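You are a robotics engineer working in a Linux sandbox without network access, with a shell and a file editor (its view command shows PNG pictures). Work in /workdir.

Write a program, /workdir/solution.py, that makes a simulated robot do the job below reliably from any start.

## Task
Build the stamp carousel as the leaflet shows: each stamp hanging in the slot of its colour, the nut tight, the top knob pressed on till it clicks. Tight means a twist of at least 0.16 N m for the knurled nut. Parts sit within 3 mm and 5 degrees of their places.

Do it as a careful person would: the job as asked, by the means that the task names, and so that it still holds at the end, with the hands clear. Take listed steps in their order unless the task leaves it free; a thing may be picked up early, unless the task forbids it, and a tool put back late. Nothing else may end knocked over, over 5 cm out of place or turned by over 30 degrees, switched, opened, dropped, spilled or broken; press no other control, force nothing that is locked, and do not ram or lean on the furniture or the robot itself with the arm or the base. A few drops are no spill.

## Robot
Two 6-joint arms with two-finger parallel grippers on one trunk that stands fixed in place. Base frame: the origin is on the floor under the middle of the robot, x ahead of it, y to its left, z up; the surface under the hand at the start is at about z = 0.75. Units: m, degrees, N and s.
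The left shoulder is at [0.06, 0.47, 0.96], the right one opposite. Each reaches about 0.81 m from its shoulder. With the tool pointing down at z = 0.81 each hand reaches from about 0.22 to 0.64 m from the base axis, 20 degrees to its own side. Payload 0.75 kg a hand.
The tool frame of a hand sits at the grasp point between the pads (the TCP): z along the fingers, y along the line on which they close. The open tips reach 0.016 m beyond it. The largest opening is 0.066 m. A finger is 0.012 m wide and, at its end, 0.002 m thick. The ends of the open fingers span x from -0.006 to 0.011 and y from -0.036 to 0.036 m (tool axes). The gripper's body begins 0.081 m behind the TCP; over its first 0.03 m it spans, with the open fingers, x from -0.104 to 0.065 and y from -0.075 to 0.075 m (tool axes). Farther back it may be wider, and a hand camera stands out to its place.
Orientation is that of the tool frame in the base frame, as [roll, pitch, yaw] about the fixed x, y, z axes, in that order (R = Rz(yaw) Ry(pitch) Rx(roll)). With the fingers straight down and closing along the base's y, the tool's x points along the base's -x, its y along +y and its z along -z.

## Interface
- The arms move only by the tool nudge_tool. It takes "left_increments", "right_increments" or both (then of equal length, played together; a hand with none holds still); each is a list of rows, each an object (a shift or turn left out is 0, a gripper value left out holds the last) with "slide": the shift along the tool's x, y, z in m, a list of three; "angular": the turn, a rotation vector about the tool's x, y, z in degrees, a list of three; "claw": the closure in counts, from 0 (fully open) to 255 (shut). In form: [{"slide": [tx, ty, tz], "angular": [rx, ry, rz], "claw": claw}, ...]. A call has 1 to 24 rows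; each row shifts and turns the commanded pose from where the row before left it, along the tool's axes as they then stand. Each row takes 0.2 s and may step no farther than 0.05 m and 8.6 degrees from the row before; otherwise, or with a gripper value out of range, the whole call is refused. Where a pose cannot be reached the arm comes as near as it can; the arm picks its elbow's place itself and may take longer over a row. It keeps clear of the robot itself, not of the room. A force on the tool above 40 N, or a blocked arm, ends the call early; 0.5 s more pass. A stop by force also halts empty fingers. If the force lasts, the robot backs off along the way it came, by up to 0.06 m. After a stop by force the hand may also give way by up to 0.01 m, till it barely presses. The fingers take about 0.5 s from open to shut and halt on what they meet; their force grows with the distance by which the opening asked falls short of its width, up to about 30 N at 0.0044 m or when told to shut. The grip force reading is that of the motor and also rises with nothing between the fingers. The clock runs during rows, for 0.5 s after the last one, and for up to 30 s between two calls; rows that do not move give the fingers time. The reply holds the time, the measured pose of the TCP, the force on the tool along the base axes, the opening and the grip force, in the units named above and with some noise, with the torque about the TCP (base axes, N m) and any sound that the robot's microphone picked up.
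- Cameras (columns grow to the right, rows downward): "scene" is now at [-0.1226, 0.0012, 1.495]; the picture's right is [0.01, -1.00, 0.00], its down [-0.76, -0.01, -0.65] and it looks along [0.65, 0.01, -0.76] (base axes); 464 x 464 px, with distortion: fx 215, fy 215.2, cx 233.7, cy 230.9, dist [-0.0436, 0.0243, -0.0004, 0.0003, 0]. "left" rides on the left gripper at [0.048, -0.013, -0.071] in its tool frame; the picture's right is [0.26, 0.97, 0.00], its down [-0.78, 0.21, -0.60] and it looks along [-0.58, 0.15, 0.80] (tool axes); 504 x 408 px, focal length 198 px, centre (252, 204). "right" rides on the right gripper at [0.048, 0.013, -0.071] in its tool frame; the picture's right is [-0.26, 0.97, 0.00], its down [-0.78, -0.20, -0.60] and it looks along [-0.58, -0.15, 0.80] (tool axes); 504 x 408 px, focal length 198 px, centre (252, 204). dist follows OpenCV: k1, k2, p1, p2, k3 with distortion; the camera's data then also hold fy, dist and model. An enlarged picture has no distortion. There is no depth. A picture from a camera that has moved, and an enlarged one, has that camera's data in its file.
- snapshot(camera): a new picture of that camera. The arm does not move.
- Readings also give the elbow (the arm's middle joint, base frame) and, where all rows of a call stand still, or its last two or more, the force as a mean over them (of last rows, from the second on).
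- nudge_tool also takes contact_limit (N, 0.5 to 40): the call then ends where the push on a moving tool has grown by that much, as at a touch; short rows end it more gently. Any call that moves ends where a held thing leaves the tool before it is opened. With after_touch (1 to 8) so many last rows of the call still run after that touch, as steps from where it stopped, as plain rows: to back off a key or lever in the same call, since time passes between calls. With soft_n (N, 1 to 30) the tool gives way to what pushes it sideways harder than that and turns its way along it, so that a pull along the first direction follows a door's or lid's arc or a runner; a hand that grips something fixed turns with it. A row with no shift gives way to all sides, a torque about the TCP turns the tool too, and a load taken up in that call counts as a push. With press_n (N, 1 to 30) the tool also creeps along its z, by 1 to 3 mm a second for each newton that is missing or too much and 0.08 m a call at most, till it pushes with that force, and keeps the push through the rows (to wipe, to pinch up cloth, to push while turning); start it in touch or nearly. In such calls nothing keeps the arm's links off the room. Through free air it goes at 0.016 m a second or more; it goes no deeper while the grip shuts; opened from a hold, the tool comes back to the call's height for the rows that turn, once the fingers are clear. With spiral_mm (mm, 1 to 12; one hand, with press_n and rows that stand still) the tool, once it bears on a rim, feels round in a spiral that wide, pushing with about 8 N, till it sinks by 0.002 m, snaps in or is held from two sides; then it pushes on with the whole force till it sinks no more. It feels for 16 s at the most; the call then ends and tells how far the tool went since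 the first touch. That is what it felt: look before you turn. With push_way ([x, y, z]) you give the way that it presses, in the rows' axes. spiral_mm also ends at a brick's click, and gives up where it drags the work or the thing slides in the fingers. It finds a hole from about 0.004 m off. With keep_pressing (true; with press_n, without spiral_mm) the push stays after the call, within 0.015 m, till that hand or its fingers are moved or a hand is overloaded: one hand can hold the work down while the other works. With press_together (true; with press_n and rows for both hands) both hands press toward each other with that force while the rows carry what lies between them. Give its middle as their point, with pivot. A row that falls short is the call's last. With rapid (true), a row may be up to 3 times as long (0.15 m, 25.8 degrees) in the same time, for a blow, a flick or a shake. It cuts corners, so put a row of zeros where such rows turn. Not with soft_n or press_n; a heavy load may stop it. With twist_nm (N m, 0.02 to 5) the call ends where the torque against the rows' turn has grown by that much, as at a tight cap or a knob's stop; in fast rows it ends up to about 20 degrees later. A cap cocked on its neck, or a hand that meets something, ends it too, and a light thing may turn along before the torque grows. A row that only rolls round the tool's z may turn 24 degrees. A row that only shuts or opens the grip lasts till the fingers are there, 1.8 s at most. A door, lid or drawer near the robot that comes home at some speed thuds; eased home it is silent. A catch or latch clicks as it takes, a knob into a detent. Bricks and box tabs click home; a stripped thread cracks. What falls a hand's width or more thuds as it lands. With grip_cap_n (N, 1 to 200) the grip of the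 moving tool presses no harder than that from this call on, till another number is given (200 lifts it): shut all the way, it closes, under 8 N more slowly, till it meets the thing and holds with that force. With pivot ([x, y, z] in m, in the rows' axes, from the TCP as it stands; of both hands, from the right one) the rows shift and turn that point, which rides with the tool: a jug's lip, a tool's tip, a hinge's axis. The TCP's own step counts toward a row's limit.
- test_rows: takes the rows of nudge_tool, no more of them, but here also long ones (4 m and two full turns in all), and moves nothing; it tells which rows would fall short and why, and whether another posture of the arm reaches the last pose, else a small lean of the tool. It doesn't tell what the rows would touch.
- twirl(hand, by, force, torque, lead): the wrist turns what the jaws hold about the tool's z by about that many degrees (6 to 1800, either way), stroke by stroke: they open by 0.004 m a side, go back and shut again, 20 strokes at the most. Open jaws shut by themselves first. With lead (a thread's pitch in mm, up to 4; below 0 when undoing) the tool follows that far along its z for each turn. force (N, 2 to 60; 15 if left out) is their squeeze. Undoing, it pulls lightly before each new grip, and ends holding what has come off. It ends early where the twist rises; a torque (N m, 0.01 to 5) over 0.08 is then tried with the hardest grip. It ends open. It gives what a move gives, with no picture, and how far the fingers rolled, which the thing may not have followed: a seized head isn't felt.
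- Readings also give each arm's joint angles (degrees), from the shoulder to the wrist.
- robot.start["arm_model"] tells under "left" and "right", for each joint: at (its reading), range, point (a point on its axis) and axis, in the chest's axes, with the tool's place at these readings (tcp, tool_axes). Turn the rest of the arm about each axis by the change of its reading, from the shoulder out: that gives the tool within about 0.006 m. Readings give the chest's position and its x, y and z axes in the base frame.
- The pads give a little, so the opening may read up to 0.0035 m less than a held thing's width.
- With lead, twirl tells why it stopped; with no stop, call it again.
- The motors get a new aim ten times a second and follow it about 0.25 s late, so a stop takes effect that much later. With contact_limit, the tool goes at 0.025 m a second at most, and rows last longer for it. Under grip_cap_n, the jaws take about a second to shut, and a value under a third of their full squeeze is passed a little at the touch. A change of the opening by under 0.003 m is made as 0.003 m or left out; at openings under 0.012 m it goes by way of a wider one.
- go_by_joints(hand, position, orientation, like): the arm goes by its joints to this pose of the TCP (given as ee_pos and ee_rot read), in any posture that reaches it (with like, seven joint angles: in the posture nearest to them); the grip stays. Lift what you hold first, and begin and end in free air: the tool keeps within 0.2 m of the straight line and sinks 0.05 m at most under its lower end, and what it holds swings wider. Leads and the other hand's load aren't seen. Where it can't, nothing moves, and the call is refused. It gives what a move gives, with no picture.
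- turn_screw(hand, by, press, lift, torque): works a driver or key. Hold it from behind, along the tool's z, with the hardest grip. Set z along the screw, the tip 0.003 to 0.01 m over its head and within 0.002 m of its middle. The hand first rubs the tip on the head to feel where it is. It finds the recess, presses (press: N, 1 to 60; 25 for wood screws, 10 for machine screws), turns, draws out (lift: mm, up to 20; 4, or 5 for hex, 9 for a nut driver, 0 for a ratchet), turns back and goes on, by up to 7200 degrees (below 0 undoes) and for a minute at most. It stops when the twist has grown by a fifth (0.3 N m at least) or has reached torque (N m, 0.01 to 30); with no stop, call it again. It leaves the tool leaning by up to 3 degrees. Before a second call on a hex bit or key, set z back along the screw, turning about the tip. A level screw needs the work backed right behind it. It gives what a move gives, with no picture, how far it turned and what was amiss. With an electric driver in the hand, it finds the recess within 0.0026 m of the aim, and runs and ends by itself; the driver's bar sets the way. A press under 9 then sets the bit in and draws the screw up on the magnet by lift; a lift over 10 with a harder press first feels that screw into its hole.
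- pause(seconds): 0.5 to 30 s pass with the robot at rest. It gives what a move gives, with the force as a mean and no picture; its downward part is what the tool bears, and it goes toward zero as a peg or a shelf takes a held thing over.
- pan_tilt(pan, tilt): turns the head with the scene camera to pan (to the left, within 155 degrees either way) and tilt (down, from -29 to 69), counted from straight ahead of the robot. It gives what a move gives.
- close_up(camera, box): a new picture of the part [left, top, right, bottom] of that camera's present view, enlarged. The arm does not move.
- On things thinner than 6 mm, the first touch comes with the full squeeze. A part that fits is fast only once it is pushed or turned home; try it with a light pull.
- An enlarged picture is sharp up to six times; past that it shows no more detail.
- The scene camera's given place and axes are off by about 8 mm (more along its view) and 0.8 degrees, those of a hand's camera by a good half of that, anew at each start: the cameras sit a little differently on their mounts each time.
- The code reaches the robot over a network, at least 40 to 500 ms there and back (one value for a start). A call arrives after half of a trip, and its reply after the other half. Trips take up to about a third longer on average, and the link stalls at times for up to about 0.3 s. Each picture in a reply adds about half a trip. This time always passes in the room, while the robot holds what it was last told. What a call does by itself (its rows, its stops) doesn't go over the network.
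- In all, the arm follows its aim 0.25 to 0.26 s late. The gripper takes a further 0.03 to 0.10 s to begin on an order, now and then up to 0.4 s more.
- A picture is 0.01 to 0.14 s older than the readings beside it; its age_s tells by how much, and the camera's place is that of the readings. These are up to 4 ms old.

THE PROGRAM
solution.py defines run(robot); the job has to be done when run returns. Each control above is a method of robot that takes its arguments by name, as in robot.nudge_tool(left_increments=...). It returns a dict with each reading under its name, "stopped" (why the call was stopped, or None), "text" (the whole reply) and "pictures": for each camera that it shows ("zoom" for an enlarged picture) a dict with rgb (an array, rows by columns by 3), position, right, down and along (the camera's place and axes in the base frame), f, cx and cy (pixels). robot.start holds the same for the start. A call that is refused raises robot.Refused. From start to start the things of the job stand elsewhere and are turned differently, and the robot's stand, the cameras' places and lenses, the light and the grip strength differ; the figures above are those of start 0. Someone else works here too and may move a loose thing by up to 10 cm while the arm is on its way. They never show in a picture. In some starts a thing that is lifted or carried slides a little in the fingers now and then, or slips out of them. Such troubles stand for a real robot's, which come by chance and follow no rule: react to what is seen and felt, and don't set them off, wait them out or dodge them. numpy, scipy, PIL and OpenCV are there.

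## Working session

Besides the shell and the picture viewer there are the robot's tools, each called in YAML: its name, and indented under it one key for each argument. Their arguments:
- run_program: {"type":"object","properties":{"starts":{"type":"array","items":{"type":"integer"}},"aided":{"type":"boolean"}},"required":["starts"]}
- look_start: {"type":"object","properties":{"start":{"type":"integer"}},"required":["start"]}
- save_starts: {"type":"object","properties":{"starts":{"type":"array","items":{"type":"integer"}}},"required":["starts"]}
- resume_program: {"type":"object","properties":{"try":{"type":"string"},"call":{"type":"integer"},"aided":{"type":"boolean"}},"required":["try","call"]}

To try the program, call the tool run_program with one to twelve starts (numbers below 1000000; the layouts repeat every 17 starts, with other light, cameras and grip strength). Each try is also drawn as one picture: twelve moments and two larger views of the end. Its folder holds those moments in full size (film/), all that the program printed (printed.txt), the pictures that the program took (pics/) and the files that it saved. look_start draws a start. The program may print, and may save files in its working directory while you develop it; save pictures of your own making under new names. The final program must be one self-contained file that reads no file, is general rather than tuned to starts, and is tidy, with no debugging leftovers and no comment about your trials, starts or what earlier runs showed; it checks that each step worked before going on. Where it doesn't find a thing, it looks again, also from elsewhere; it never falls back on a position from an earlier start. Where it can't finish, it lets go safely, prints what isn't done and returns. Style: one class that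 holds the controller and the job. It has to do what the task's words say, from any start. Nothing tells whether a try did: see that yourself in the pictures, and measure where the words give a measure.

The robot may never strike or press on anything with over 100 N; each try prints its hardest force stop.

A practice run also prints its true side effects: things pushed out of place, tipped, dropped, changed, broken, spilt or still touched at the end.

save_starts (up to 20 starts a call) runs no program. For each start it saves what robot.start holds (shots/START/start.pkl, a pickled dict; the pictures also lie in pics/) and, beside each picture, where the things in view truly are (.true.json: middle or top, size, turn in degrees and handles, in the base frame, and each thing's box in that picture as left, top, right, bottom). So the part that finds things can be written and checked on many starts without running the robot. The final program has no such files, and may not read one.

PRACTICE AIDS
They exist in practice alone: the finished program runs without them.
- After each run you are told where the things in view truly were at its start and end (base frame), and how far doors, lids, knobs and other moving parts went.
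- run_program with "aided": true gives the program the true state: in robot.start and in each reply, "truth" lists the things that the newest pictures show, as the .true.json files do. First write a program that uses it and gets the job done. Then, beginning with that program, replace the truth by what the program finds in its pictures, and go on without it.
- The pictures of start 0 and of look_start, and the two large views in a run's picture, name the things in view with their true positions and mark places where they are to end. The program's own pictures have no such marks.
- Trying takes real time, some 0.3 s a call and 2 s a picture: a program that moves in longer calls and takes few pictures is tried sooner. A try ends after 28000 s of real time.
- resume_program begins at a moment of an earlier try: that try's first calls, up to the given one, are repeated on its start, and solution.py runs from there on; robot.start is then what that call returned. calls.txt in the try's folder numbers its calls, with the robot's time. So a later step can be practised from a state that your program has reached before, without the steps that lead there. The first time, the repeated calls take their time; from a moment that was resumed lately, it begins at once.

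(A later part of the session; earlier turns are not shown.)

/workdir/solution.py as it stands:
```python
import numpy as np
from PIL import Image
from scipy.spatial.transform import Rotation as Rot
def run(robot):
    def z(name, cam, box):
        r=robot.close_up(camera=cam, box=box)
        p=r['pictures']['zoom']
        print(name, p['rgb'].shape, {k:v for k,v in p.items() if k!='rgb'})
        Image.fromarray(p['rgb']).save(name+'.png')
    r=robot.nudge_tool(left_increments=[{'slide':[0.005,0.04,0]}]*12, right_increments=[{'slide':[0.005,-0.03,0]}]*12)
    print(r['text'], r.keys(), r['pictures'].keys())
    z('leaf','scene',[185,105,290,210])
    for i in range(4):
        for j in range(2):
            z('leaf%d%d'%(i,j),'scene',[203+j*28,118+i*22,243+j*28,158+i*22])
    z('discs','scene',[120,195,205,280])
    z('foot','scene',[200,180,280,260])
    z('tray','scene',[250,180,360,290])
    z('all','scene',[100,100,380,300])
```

View /workdir/pics/a.png

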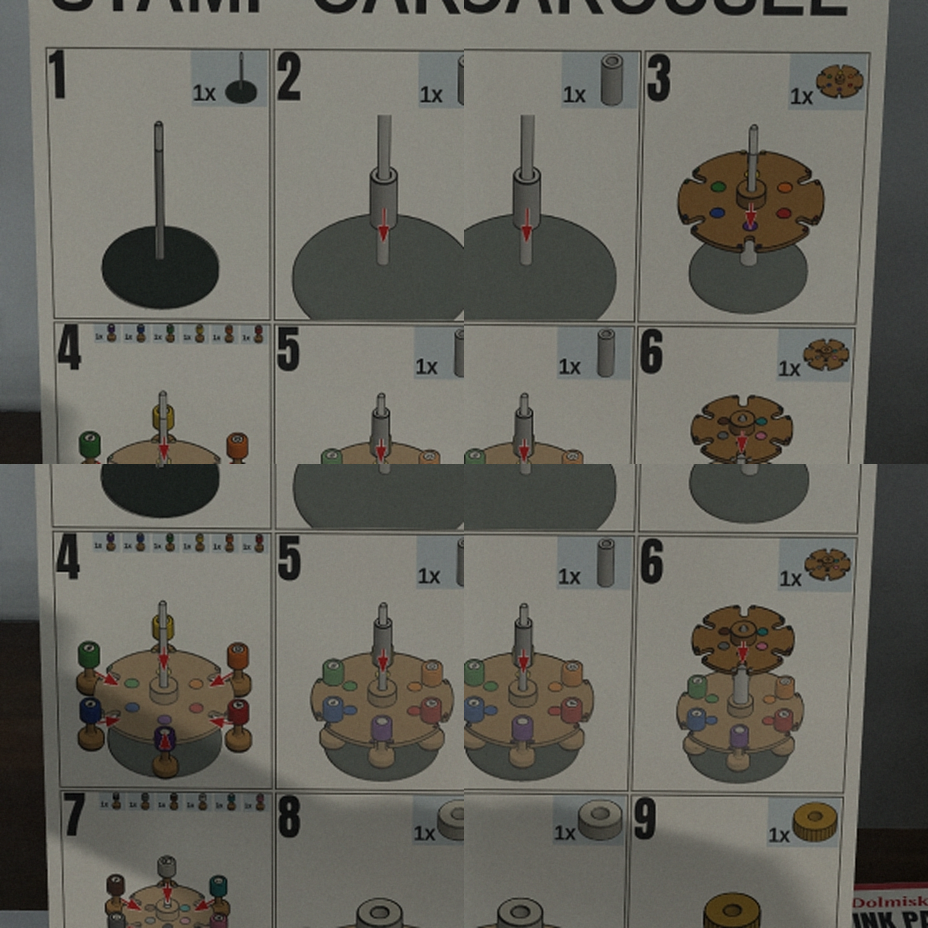

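View /workdir/pics/b.png

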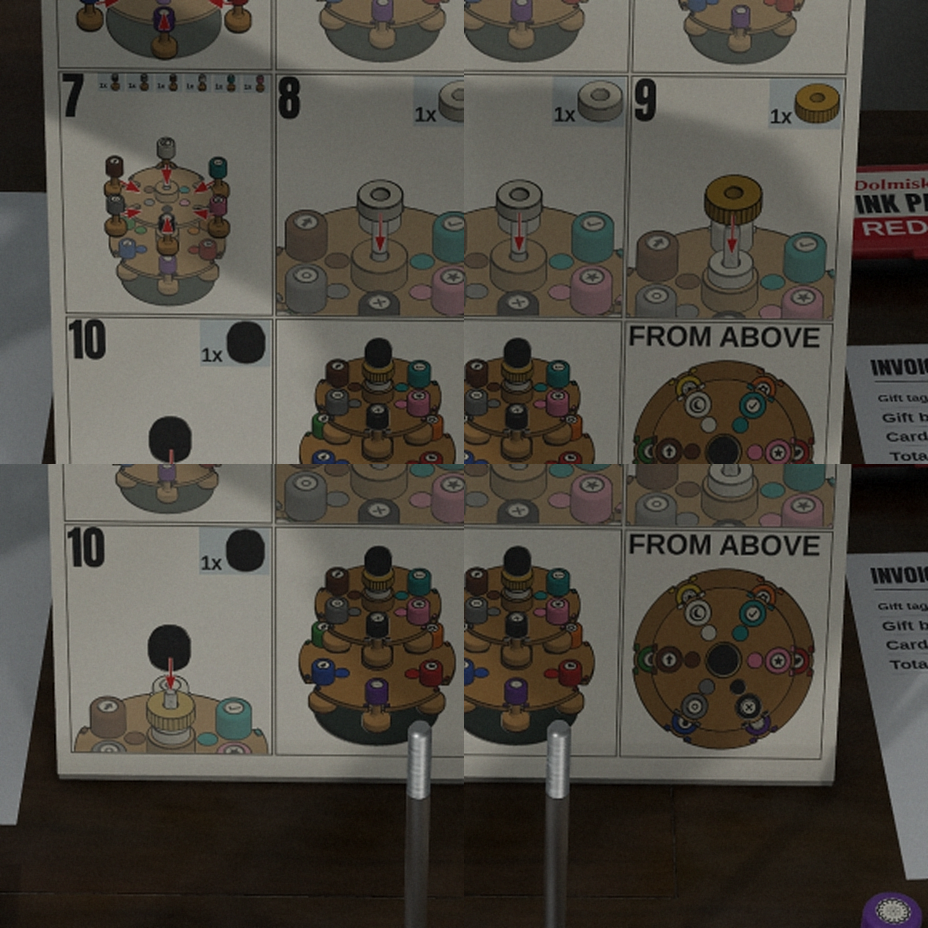

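```bash
cd /workdir; python3 -c "
import json,pickle,numpy as np
for s in range(17):
    d={}
    for c in ['scene','left','right']:
        for t in json.load(open(f'shots/{s}/pics/000_{c}.true.json'))['things']:
            d[(t['name'],tuple(t['centre']))]=t
    st=pickle.load(open(f'shots/{s}/start.pkl','rb'))
    print('==',s, st['left_ee_pos'],st['right_ee_pos'],st['head pan, tilt'],st['chest position'], np.round(st['pictures']['scene']['position'],3))
    stamps=[t for t in d.values() if t['name']=='knob stamp']
    for t in d.values():
        if t['name']!='knob stamp': print('  ',t['name'],t['centre'],t['size'],t['yaw'],t['foot_top_z'])
    c=np.array([t['centre'] for t in stamps])
    print('   stamps',len(stamps),c.min(0),c.max(0),set(tuple(t['size']) for t in stamps), 'mind',min(np.linalg.norm(a[:2]-b[:2]) for i,a in enumerate(c) for b in c[:i]).round(3))
"
python3 -c "
from PIL import Image
im=Image.new('RGB',(1500,1200))
for s in range(12):
    a=Image.open(f'shots/{s}/pics/000_scene.png').crop((90,90,380,310)).resize((500,300),Image.LANCZOS)
    im.paste(a,(500*(s%3),300*(s//3)))
im.save('pics/a.png')
"
```

```text
== 0 [0.3519, 0.0377, 1.0154] [0.3563, -0.273, 0.9964] [0.8, 49.3] [0.0, -0.0001, 0.9599] [-1.230e-01  1.000e-03  1.495e+00]
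   carousel foot [0.494, -0.01, 0.839] [0.122, 0.122, 0.178] -68.0 [0.75, 0.928]
   short sleeve [0.375, -0.424, 0.773] [0.018, 0.018, 0.037] 49.0 [0.755, 0.792]
   large slotted disc [0.472, 0.395, 0.764] [0.149, 0.152, 0.019] -88.0 [0.755, 0.774]
   long sleeve [0.469, -0.362, 0.78] [0.018, 0.018, 0.051] 140.0 [0.755, 0.806]
   small slotted disc [0.454, 0.24, 0.764] [0.119, 0.121, 0.019] -2.0 [0.755, 0.774]
   stamps 11 [ 0.334 -0.412  0.776] [ 0.579 -0.13   0.781] {(0.028, 0.028, 0.052)} mind 0.055
== 1 [0.3349, 0.1149, 1.006] [0.31, -0.1712, 1.0853] [2.3, 41.8] [0.0001, 0.0001, 0.9599] [-0.116  0.004  1.507]
   carousel foot [0.471, 0.059, 0.839] [0.122, 0.122, 0.178] -178.0 [0.75, 0.928]
   short sleeve [0.39, -0.346, 0.773] [0.018, 0.018, 0.037] 14.0 [0.755, 0.792]
   large slotted disc [0.469, 0.43, 0.764] [0.149, 0.152, 0.019] 24.0 [0.755, 0.774]
   long sleeve [0.479, -0.401, 0.775] [0.018, 0.018, 0.051] -141.0 [0.75, 0.801]
   small slotted disc [0.474, 0.259, 0.764] [0.119, 0.121, 0.019] -85.0 [0.755, 0.774]
   stamps 11 [ 0.349 -0.304  0.776] [ 0.529 -0.09   0.781] {(0.028, 0.028, 0.052)} mind 0.051
== 2 [0.2894, 0.0156, 1.045] [0.3575, -0.2687, 1.0551] [-1.8, 47.0] [-0.0001, 0.0, 0.96] [-0.12  -0.003  1.499]
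   carousel foot [0.48, 0.023, 0.839] [0.122, 0.122, 0.178] -78.0 [0.75, 0.928]
   short sleeve [0.328, -0.097, 0.768] [0.018, 0.018, 0.037] 55.0 [0.75, 0.787]
   large slotted disc [0.401, 0.374, 0.764] [0.149, 0.152, 0.019] -90.0 [0.755, 0.774]
   long sleeve [0.386, -0.384, 0.78] [0.018, 0.018, 0.051] -3.0 [0.755, 0.806]
   small slotted disc [0.401, 0.207, 0.764] [0.119, 0.121, 0.019] -90.0 [0.755, 0.774]
   stamps 11 [ 0.352 -0.439  0.776] [ 0.497 -0.107  0.781] {(0.028, 0.028, 0.052)} mind 0.053
== 3 [0.3132, 0.1655, 1.0539] [0.3338, -0.119, 1.031] [10.1, 54.6] [0.0, 0.0, 0.96] [-0.13   0.014  1.488]
   carousel foot [0.545, 0.128, 0.839] [0.122, 0.122, 0.178] 178.0 [0.75, 0.928]
   short sleeve [0.43, -0.272, 0.773] [0.018, 0.018, 0.037] -77.0 [0.755, 0.792]
   large slotted disc [0.429, 0.49, 0.764] [0.149, 0.152, 0.019] -87.0 [0.755, 0.774]
   long sleeve [0.515, -0.177, 0.78] [0.018, 0.018, 0.051] -130.0 [0.755, 0.806]
   small slotted disc [0.438, 0.324, 0.764] [0.119, 0.121, 0.019] -87.0 [0.755, 0.774]
   stamps 11 [ 0.386 -0.257  0.781] [ 0.539 -0.014  0.781] {(0.028, 0.028, 0.052)} mind 0.047
== 4 [0.3149, 0.1626, 1.0502] [0.3146, -0.163, 1.0506] [5.7, 44.9] [0.0001, -0.0001, 0.9599] [-0.118  0.009  1.502]
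   carousel foot [0.495, 0.117, 0.839] [0.122, 0.122, 0.178] 176.0 [0.75, 0.928]
   short sleeve [0.534, -0.265, 0.773] [0.018, 0.018, 0.037] 95.0 [0.755, 0.792]
   large slotted disc [0.499, 0.479, 0.764] [0.149, 0.152, 0.019] -95.0 [0.755, 0.774]
   long sleeve [0.455, -0.27, 0.78] [0.018, 0.018, 0.051] -90.0 [0.755, 0.806]
   small slotted disc [0.485, 0.313, 0.764] [0.119, 0.121, 0.019] -95.0 [0.755, 0.774]
   stamps 11 [ 0.397 -0.302  0.776] [0.513 0.008 0.781] {(0.028, 0.028, 0.052)} mind 0.056
== 5 [0.3488, 0.0613, 1.0021] [0.4101, -0.2918, 1.0106] [1.1, 55.5] [-0.0002, 0.0001, 0.96] [-1.300e-01  1.000e-03  1.486e+00]
   carousel foot [0.479, 0.04, 0.839] [0.122, 0.122, 0.178] 94.0 [0.75, 0.928]
   short sleeve [0.445, -0.401, 0.768] [0.018, 0.018, 0.037] 49.0 [0.75, 0.787]
   large slotted disc [0.426, 0.413, 0.764] [0.149, 0.152, 0.019] -99.0 [0.755, 0.774]
   long sleeve [0.519, -0.283, 0.775] [0.018, 0.018, 0.051] 165.0 [0.75, 0.801]
   small slotted disc [0.398, 0.248, 0.764] [0.119, 0.121, 0.019] -99.0 [0.755, 0.774]
   stamps 11 [ 0.338 -0.338  0.781] [ 0.487 -0.095  0.781] {(0.028, 0.028, 0.052)} mind 0.055
== 6 [0.3422, 0.0915, 1.0169] [0.4247, -0.2781, 1.0245] [0.7, 54.5] [-0.0, 0.0, 0.9601] [-1.280e-01  1.000e-03  1.488e+00]
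   carousel foot [0.506, 0.06, 0.839] [0.122, 0.122, 0.178] -98.0 [0.75, 0.928]
   short sleeve [0.459, -0.311, 0.773] [0.018, 0.018, 0.037] 177.0 [0.755, 0.792]
   large slotted disc [0.492, 0.411, 0.764] [0.149, 0.152, 0.019] -101.0 [0.755, 0.774]
   long sleeve [0.476, -0.366, 0.78] [0.018, 0.018, 0.051] -131.0 [0.755, 0.806]
   small slotted disc [0.421, 0.248, 0.764] [0.119, 0.121, 0.019] -161.0 [0.755, 0.774]
   stamps 11 [ 0.342 -0.378  0.776] [ 0.567 -0.052  0.781] {(0.028, 0.028, 0.052)} mind 0.054
== 7 [0.3487, 0.2309, 1.0842] [0.2849, -0.0533, 1.0478] [8.3, 54.6] [0.0001, -0.0001, 0.9599] [-0.129  0.011  1.488]
   carousel foot [0.453, 0.202, 0.839] [0.122, 0.122, 0.178] 115.0 [0.75, 0.928]
   short sleeve [0.523, -0.141, 0.768] [0.018, 0.018, 0.037] -109.0 [0.75, 0.787]
   large slotted disc [0.45, 0.543, 0.764] [0.149, 0.152, 0.019] -93.0 [0.755, 0.774]
   long sleeve [0.32, -0.205, 0.78] [0.018, 0.018, 0.051] -110.0 [0.755, 0.806]
   small slotted disc [0.441, 0.376, 0.764] [0.119, 0.121, 0.019] -93.0 [0.755, 0.774]
   stamps 11 [ 0.282 -0.22   0.776] [0.487 0.055 0.781] {(0.028, 0.028, 0.052)} mind 0.056
== 8 [0.3693, 0.1967, 1.0145] [0.379, -0.1765, 0.9916] [14.6, 53.5] [-0.0001, -0.0001, 0.9601] [-0.13   0.02   1.489]
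   carousel foot [0.461, 0.156, 0.839] [0.122, 0.122, 0.178] -88.0 [0.75, 0.928]
   short sleeve [0.291, -0.043, 0.768] [0.018, 0.018, 0.037] -158.0 [0.75, 0.787]
   large slotted disc [0.395, 0.504, 0.764] [0.149, 0.152, 0.019] -77.0 [0.755, 0.774]
   long sleeve [0.478, -0.303, 0.775] [0.018, 0.018, 0.051] -113.0 [0.75, 0.801]
   small slotted disc [0.433, 0.341, 0.764] [0.119, 0.121, 0.019] -77.0 [0.755, 0.774]
   stamps 11 [ 0.347 -0.262  0.776] [0.523 0.059 0.781] {(0.028, 0.028, 0.052)} mind 0.054
== 9 [0.3348, 0.1163, 1.0079] [0.3656, -0.2029, 0.993] [12.4, 51.9] [0.0002, -0.0001, 0.9602] [-0.127  0.018  1.491]
   carousel foot [0.504, 0.086, 0.839] [0.122, 0.122, 0.178] -106.0 [0.75, 0.928]
   short sleeve [0.545, -0.313, 0.773] [0.018, 0.018, 0.037] -34.0 [0.755, 0.792]
   large slotted disc [0.444, 0.447, 0.764] [0.149, 0.152, 0.019] -163.0 [0.755, 0.774]
   long sleeve [0.464, -0.26, 0.78] [0.018, 0.018, 0.051] -151.0 [0.755, 0.806]
   small slotted disc [0.43, 0.278, 0.764] [0.119, 0.121, 0.019] -89.0 [0.755, 0.774]
   stamps 11 [ 0.331 -0.267  0.776] [ 0.537 -0.029  0.781] {(0.028, 0.028, 0.052)} mind 0.056
== 10 [0.2645, 0.1198, 1.0813] [0.3384, -0.1054, 1.0446] [10.1, 48.9] [0.0001, 0.0001, 0.96] [-0.123  0.015  1.496]
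   carousel foot [0.449, 0.148, 0.839] [0.122, 0.122, 0.178] -63.0 [0.75, 0.928]
   short sleeve [0.54, -0.232, 0.773] [0.018, 0.018, 0.037] -153.0 [0.755, 0.792]
   large slotted disc [0.43, 0.509, 0.764] [0.149, 0.152, 0.019] -89.0 [0.755, 0.774]
   long sleeve [0.487, -0.239, 0.78] [0.018, 0.018, 0.051] 128.0 [0.755, 0.806]
   small slotted disc [0.432, 0.342, 0.764] [0.119, 0.121, 0.019] -89.0 [0.755, 0.774]
   stamps 11 [ 0.367 -0.155  0.781] [0.511 0.029 0.781] {(0.028, 0.028, 0.052)} mind 0.053
== 11 [0.3425, 0.0927, 1.0412] [0.3731, -0.1879, 1.0218] [9.9, 52.8] [-0.0001, 0.0001, 0.9599] [-0.128  0.014  1.49 ]
   carousel foot [0.392, 0.121, 0.839] [0.122, 0.122, 0.178] 160.0 [0.75, 0.928]
   short sleeve [0.238, -0.343, 0.768] [0.018, 0.018, 0.037] -75.0 [0.75, 0.787]
   large slotted disc [0.426, 0.514, 0.764] [0.149, 0.152, 0.019] 8.0 [0.755, 0.774]
   long sleeve [0.472, -0.212, 0.775] [0.018, 0.018, 0.051] -109.0 [0.75, 0.801]
   small slotted disc [0.398, 0.344, 0.764] [0.119, 0.121, 0.019] -91.0 [0.755, 0.774]
   stamps 11 [ 0.273 -0.299  0.776] [0.425 0.008 0.781] {(0.028, 0.028, 0.052)} mind 0.055
== 12 [0.3185, 0.1558, 1.0446] [0.322, -0.1467, 1.0287] [-0.6, 46.3] [-0.0001, -0.0001, 0.9598] [-1.2e-01 -1.0e-03  1.5e+00]
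   carousel foot [0.565, 0.177, 0.839] [0.122, 0.122, 0.178] -80.0 [0.75, 0.928]
   short sleeve [0.539, -0.237, 0.773] [0.018, 0.018, 0.037] 35.0 [0.755, 0.792]
   large slotted disc [0.556, 0.507, 0.764] [0.149, 0.152, 0.019] -90.0 [0.755, 0.774]
   long sleeve [0.418, -0.301, 0.775] [0.018, 0.018, 0.051] 2.0 [0.75, 0.801]
   small slotted disc [0.556, 0.34, 0.764] [0.119, 0.121, 0.019] -90.0 [0.755, 0.774]
   stamps 11 [ 0.382 -0.163  0.776] [0.591 0.058 0.781] {(0.028, 0.028, 0.052)} mind 0.052
== 13 [0.3533, -0.0078, 0.965] [0.3676, -0.337, 1.0111] [-2.7, 44.1] [-0.0, -0.0001, 0.9601] [-0.118 -0.004  1.503]
   carousel foot [0.46, -0.018, 0.839] [0.122, 0.122, 0.178] -103.0 [0.75, 0.928]
   short sleeve [0.495, -0.357, 0.773] [0.018, 0.018, 0.037] 34.0 [0.755, 0.792]
   large slotted disc [0.442, 0.333, 0.764] [0.149, 0.152, 0.019] -101.0 [0.755, 0.774]
   long sleeve [0.375, -0.452, 0.775] [0.018, 0.018, 0.051] 13.0 [0.75, 0.801]
   small slotted disc [0.446, 0.154, 0.764] [0.119, 0.121, 0.019] 155.0 [0.755, 0.774]
   stamps 11 [ 0.336 -0.459  0.776] [ 0.526 -0.134  0.781] {(0.028, 0.028, 0.052)} mind 0.05
== 14 [0.3122, 0.1676, 1.0442] [0.3402, -0.098, 1.0265] [13.9, 41.3] [-0.0001, 0.0001, 0.9603] [-0.118  0.022  1.508]
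   carousel foot [0.539, 0.21, 0.839] [0.122, 0.122, 0.178] 158.0 [0.75, 0.928]
   short sleeve [0.439, -0.251, 0.768] [0.018, 0.018, 0.037] 156.0 [0.75, 0.787]
   large slotted disc [0.476, 0.587, 0.764] [0.149, 0.152, 0.019] -81.0 [0.755, 0.774]
   long sleeve [0.339, -0.204, 0.775] [0.018, 0.018, 0.051] 109.0 [0.75, 0.801]
   small slotted disc [0.474, 0.428, 0.764] [0.119, 0.121, 0.019] -161.0 [0.755, 0.774]
   stamps 11 [ 0.343 -0.253  0.776] [0.579 0.069 0.781] {(0.028, 0.028, 0.052)} mind 0.052
== 15 [0.3362, 0.1122, 1.0318] [0.3637, -0.208, 1.0213] [9.4, 46.9] [0.0002, -0.0002, 0.96] [-0.121  0.014  1.499]
   carousel foot [0.514, 0.117, 0.839] [0.122, 0.122, 0.178] -89.0 [0.75, 0.928]
   short sleeve [0.338, -0.154, 0.768] [0.018, 0.018, 0.037] 33.0 [0.75, 0.787]
   large slotted disc [0.458, 0.459, 0.764] [0.149, 0.152, 0.019] -86.0 [0.755, 0.774]
   long sleeve [0.531, -0.352, 0.775] [0.018, 0.018, 0.051] 69.0 [0.75, 0.801]
   small slotted disc [0.438, 0.296, 0.764] [0.119, 0.121, 0.019] 101.0 [0.755, 0.774]
   stamps 11 [ 0.397 -0.279  0.781] [ 0.539 -0.037  0.781] {(0.028, 0.028, 0.052)} mind 0.049
== 16 [0.321, 0.1495, 1.0282] [0.2657, -0.1161, 1.071] [6.0, 57.9] [-0.0001, -0.0, 0.96] [-0.133  0.008  1.483]
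   carousel foot [0.418, 0.103, 0.839] [0.122, 0.122, 0.178] 128.0 [0.75, 0.928]
   short sleeve [0.471, -0.123, 0.768] [0.018, 0.018, 0.037] 30.0 [0.75, 0.787]
   large slotted disc [0.386, 0.449, 0.764] [0.149, 0.152, 0.019] -88.0 [0.755, 0.774]
   long sleeve [0.32, -0.263, 0.78] [0.018, 0.018, 0.051] 146.0 [0.755, 0.806]
   small slotted disc [0.391, 0.282, 0.764] [0.119, 0.121, 0.019] -88.0 [0.755, 0.774]
   stamps 11 [ 0.237 -0.314  0.776] [ 0.413 -0.003  0.781] {(0.028, 0.028, 0.052)} mind 0.051
```

View /workdir/pics/a.png

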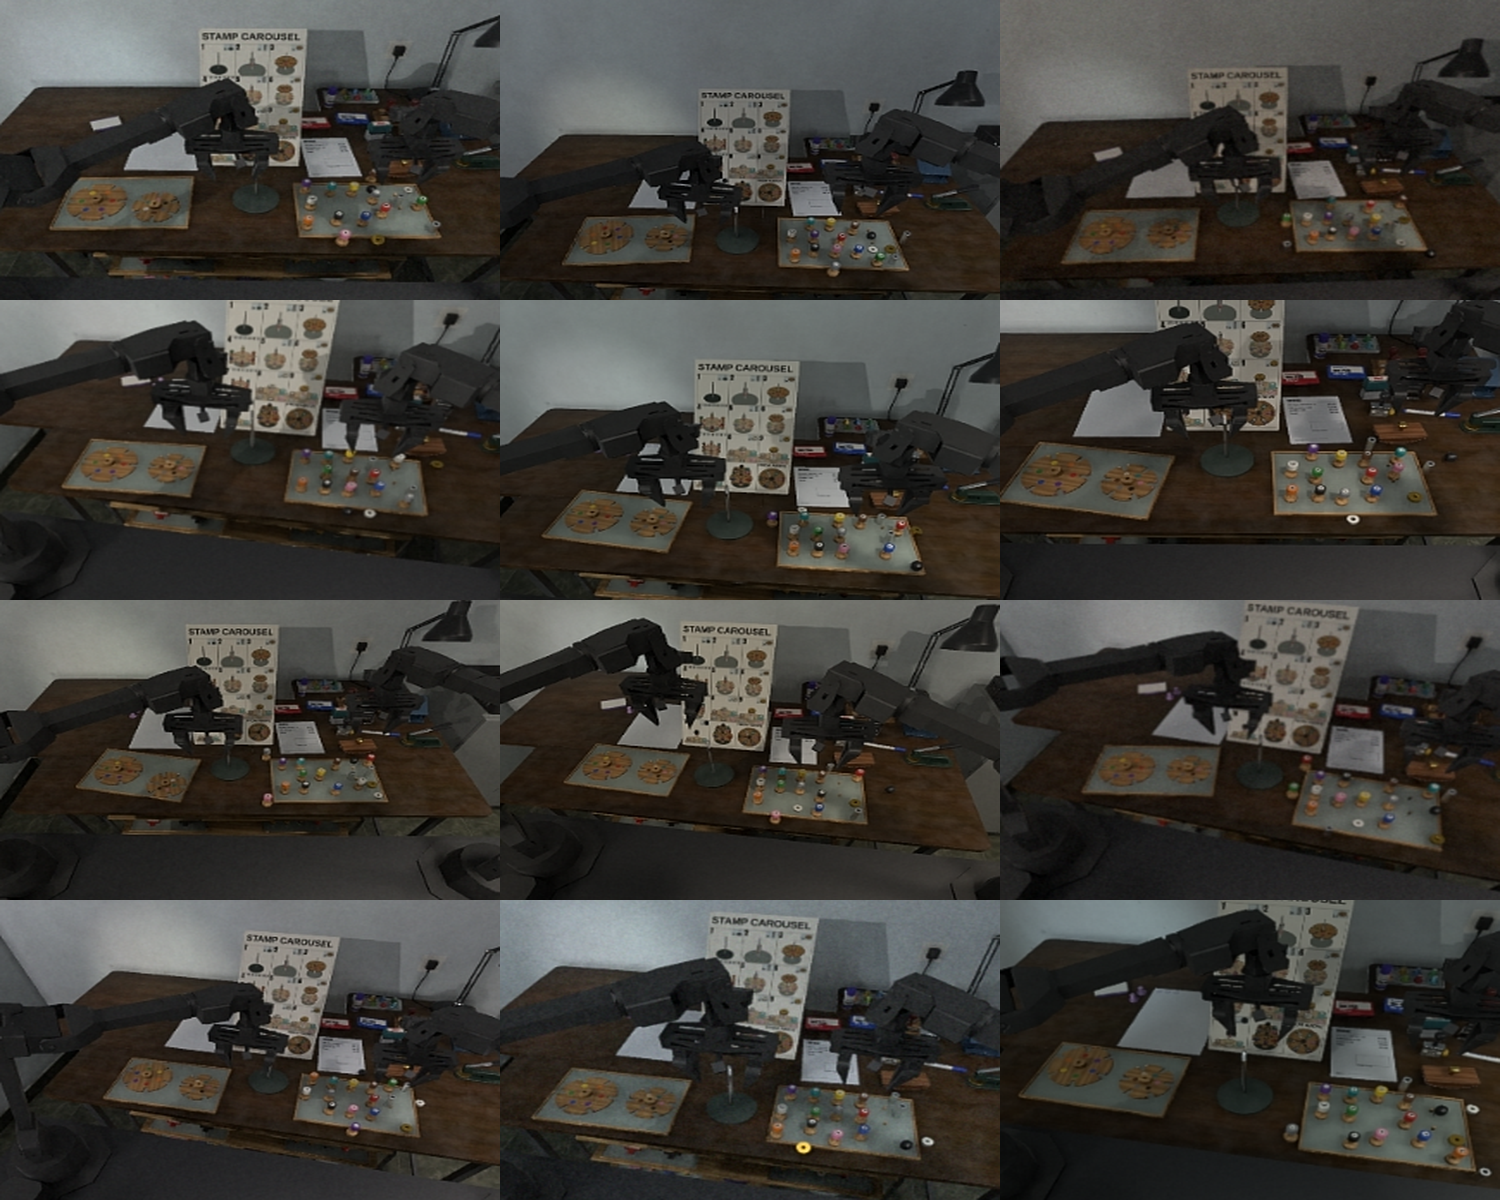

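```bash
cd /workdir; mkdir -p dev; cat > dev/lib0.py <<'EOF'
import numpy as np, pickle, time
from PIL import Image
from scipy.spatial.transform import Rotation as Rot
def rpy(a): return Rot.from_euler('xyz',a,degrees=True).as_matrix()
class Dev:
    def __init__(s, robot):
        s.robot=robot; s.last=robot.start; s.log=[]
        s.cmd={h:(np.array(robot.start[h+'_ee_pos']),rpy(robot.start[h+'_ee_rot'])) for h in('left','right')}
        s.log.append(('start',{},{k:v for k,v in robot.start.items() if k not in('pictures',)},None))
    def call(s,name,tag=None,**kw):
        t=time.time()
        r=getattr(s.robot,name)(**kw)
        if 'left_ee_pos' in r: s.last=r
        s.log.append((name,kw,{k:v for k,v in r.items() if k!='pictures'},{h:(p.copy(),R.copy()) for h,(p,R) in s.cmd.items()},tag,time.time()-t,{c:{k:v for k,v in p.items() if k!='rgb'} for c,p in r.get('pictures',{}).items()}))
        return r
    def pose(s,h): return np.array(s.last[h+'_ee_pos']),rpy(s.last[h+'_ee_rot'])
    def goto(s,h,p,R=None,claw=None,step=0.04,still=0,tag=None,**kw):
        p0,R0=s.cmd[h]; p=np.array(p,float); R=R0 if R is None else R
        rv=Rot.from_matrix(R0.T@R).as_rotvec()
        n=max(1,int(np.ceil(max(np.linalg.norm(p-p0)/step,np.degrees(np.linalg.norm(rv))/8))))
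        rows=[];Rc=R0
        for i in range(n):
            row={'slide':(Rc.T@(p-p0)/n).tolist(),'angular':np.degrees(rv/n).tolist()}
            if claw is not None: row['claw']=claw
            rows.append(row); Rc=Rc@Rot.from_rotvec(rv/n).as_matrix()
        rows+=[{'slide':[0,0,0]}]*still
        s.cmd[h]=(p,R)
        for i in range(0,len(rows),24):
            r=s.call('nudge_tool',tag=tag,**{h+'_increments':rows[i:i+24]},**kw)
            if r['stopped']: print('STOP',r['stopped']); break
        return r
    def snap(s,name,cam,box=None):
        r=s.call('close_up',tag=name,camera=cam,box=box) if box else s.call('snapshot',tag=name,camera=cam)
        p=r['pictures']['zoom' if box else cam]
        Image.fromarray(p['rgb']).save(name+'.png')
        return p
    def save(s): pickle.dump(s.log,open('log.pkl','wb'))
def down(yaw=0,tilt=0):
    return rpy([0,0,yaw])@rpy([0,-tilt,0])@rpy([180,0,180])
EOF
cat dev/lib0.py > solution.py; cat >> solution.py <<'EOF'
def run(robot):
    import os
    print(os.getcwd(), os.listdir('.'), os.path.exists('/workdir/dev'))
    d=Dev(robot)
    def rep(h):
        p,R=d.pose(h); pc,Rc=d.cmd[h]
        print(h,'err',np.round((p-pc)*1000,1),np.round(Rot.from_matrix(R@Rc.T).as_rotvec(degrees=True),2),d.last[h+'_joint angles'],d.last[h+'_ft_force'], d.last['clock'])
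    d.goto('left',[0.35,0.35,1.0],down()); rep('left')
    d.goto('right',[0.42,-0.25,0.92],down()); rep('right')
    for ax in range(3):
        for sg in (1,-1,-1,1):
            for i in range(6):
                p=d.cmd['right'][0].copy(); p[ax]+=sg*0.002
                d.goto('right',p); rep('right')
    d.call('pause',seconds=3); rep('right')
    d.snap('r0','right')
    d.snap('l0','left')
    d.goto('right',d.cmd['right'][0],claw=255,still=3); print(d.last['text'])
    d.snap('r1','right')
    d.snap('r1z','right',[200,140,300,240])
    d.snap('s0','scene',[260,170,360,270])
    for c in (0,50,100,150,200,230,245):
        d.goto('right',d.cmd['right'][0],claw=c,still=3); print(c,d.last['right_width'],d.last['right_finger_force'])
    print([ (l[0],round(l[5],2)) for l in d.log[1:]])
    d.save()
EOF
```

```text
(no output)
```

run_program:
  starts: [0]
  aided: true

```text
start 0: the program ran to its end; ended at 84 s after 88 calls; force stops 0; side effects: none; picture: runs/004_start0/film.png
truly, at the start (base frame, m): carousel foot middle [0.494, -0.01, 0.839], turned -68.0 degrees; short sleeve middle [0.375, -0.424, 0.773], turned 49.0 degrees; large slotted disc middle [0.472, 0.395, 0.764], turned -88.0 degrees; knob stamp middle [0.428, -0.317, 0.781], turned -70.0 degrees; knob stamp middle [0.381, -0.13, 0.781], turned -174.0 degrees; knob stamp middle [0.513, -0.257, 0.781], turned -16.0 degrees; knob stamp middle [0.458, -0.412, 0.781], turned 74.0 degrees; knob stamp middle [0.397, -0.264, 0.781], turned -150.0 degrees; knob stamp middle [0.525, -0.138, 0.781], turned 23.0 degrees; long sleeve middle [0.469, -0.362, 0.78], turned 140.0 degrees; small slotted disc middle [0.454, 0.24, 0.764], turned -2.0 degrees; knob stamp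 middle [0.334, -0.207, 0.776], turned -102.0 degrees; knob stamp middle [0.513, -0.201, 0.781], turned -53.0 degrees; knob stamp middle [0.455, -0.145, 0.781], turned -16.0 degrees; knob stamp middle [0.579, -0.322, 0.776], turned 66.0 degrees; knob stamp middle [0.482, -0.306, 0.781], turned 147.0 degrees
truly, at the end (base frame, m): carousel foot middle [0.494, -0.01, 0.839], turned -68.0 degrees; short sleeve middle [0.375, -0.424, 0.773], turned 49.0 degrees; large slotted disc middle [0.472, 0.395, 0.764], turned -88.0 degrees; knob stamp middle [0.428, -0.317, 0.781], turned -70.0 degrees; knob stamp middle [0.381, -0.13, 0.781], turned -174.0 degrees; knob stamp middle [0.513, -0.257, 0.781], turned -16.0 degrees; knob stamp middle [0.458, -0.412, 0.781], turned 74.0 degrees; knob stamp middle [0.397, -0.264, 0.781], turned -150.0 degrees; knob stamp middle [0.525, -0.138, 0.781], turned 23.0 degrees; long sleeve middle [0.469, -0.362, 0.78], turned 140.0 degrees; small slotted disc middle [0.454, 0.24, 0.764], turned -2.0 degrees; knob stamp middle [0.334, -0.207, 0.776], turned -102.0 degrees; knob stamp middle [0.513, -0.201, 0.781], turned -53.0 degrees; knob stamp middle [0.455, -0.145, 0.781], turned -16.0 degrees; knob stamp middle [0.482, -0.306, 0.781], turned 147.0 degrees; knob stamp middle [0.397, -0.201, 0.781], turned 95.0 degrees
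0.25, 0.9151]
right_ee_rot: [-179.7, -0.7, -179.9]
right_ft_force: [1.7, 1.2, -2.0]
right_mean force: [0.83, 0.54, -2.07]
right_torque: [-0.07, -0.05, 0.03]
right_width: 0.0
right_finger_force: 23.8
right_joint angles: [31.5, 17.3, 0.0, 95.0, 0.1, 68.5, 31.3]
right_elbow: [0.1851, -0.3939, 1.229]
right joints allow a turn about the tool's z of: [140.0, -200.0]
chest position: [0.0, -0.0001, 0.9599]
chest axes: [[1.0, 0.0, 0.0], [0.0, 1.0, 0.0], [0.0, 0.0, 1.0]]
head pan, tilt: [0.8, 49.3]
0 0.0661 0.1
50 0.0529 0.1
100 0.04 0.0
150 0.027 0.1
200 0.014 0.2
230 0.0059 0.1
245 0.0018 0.0
[('nudge_tool', 2.4), ('nudge_tool', 1.48), ('nudge_tool', 0.94), ('nudge_tool', 0.92), ('nudge_tool', 1.65), ('nudge_tool', 0.87), ('nudge_tool', 0.9), ('nudge_tool', 1.07), ('nudge_tool', 1.09), ('nudge_tool', 1.06), ('nudge_tool', 1.46), ('nudge_tool', 0.88), ('nudge_tool', 0.86), ('nudge_tool', 1.04), ('nudge_tool', 0.96), ('nudge_tool', 0.94), ('nudge_tool', 1.57), ('nudge_tool', 1.0), ('nudge_tool', 1.03), ('nudge_tool', 1.17), ('nudge_tool', 1.16), ('nudge_tool', 0.73), ('nudge_tool', 1.73), ('nudge_tool', 1.28), ('nudge_tool', 0.93), ('nudge_tool', 1.23), ('nudge_tool', 0.91), ('nudge_tool', 0.82), ('nudge_tool', 1.51), ('nudge_tool', 1.01), ('nudge_tool', 1.03), ('nudge_tool', 1.01), ('nudge_tool', 1.0), ('nudge_tool', 1.1), ('nudge_tool', 1.41), ('nudge_tool', 0.82), ('nudge_tool', 0.71), ('nudge_tool', 1.17), ('nudge_tool', 1.16), ('nudge_tool', 1.16), ('nudge_tool', 1.65), ('nudge_tool', 1.08), ('nudge_tool', 1.18), ('nudge_tool', 1.16), ('nudge_tool', 1.06), ('nudge_tool', 0.99), ('nudge_tool', 1.53), ('nudge_tool', 1.05), ('nudge_tool', 1.09), ('nudge_tool', 1.06), ('nudge_tool', 0.9), ('nudge_tool', 1.05), ('nudge_tool', 1.69), ('nudge_tool', 0.86), ('nudge_tool', 0.96), ('nudge_tool',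 1.0), ('nudge_tool', 1.04), ('nudge_tool', 1.15), ('nudge_tool', 1.46), ('nudge_tool', 1.05), ('nudge_tool', 0.76), ('nudge_tool', 0.87), ('nudge_tool', 0.8), ('nudge_tool', 0.91), ('nudge_tool', 1.38), ('nudge_tool', 0.9), ('nudge_tool', 0.7), ('nudge_tool', 0.86), ('nudge_tool', 0.7), ('nudge_tool', 0.92), ('nudge_tool', 1.45), ('nudge_tool', 0.78), ('nudge_tool', 0.84), ('nudge_tool', 1.08), ('pause', 4.21), ('snapshot', 1.16), ('snapshot', 0.91), ('nudge_tool', 1.88), ('snapshot', 0.79), ('close_up', 0.9), ('close_up', 1.37), ('nudge_tool', 1.93), ('nudge_tool', 2.28), ('nudge_tool', 1.53), ('nudge_tool', 1.8), ('nudge_tool', 1.8), ('nudge_tool', 2.29), ('nudge_tool', 2.74)]
```

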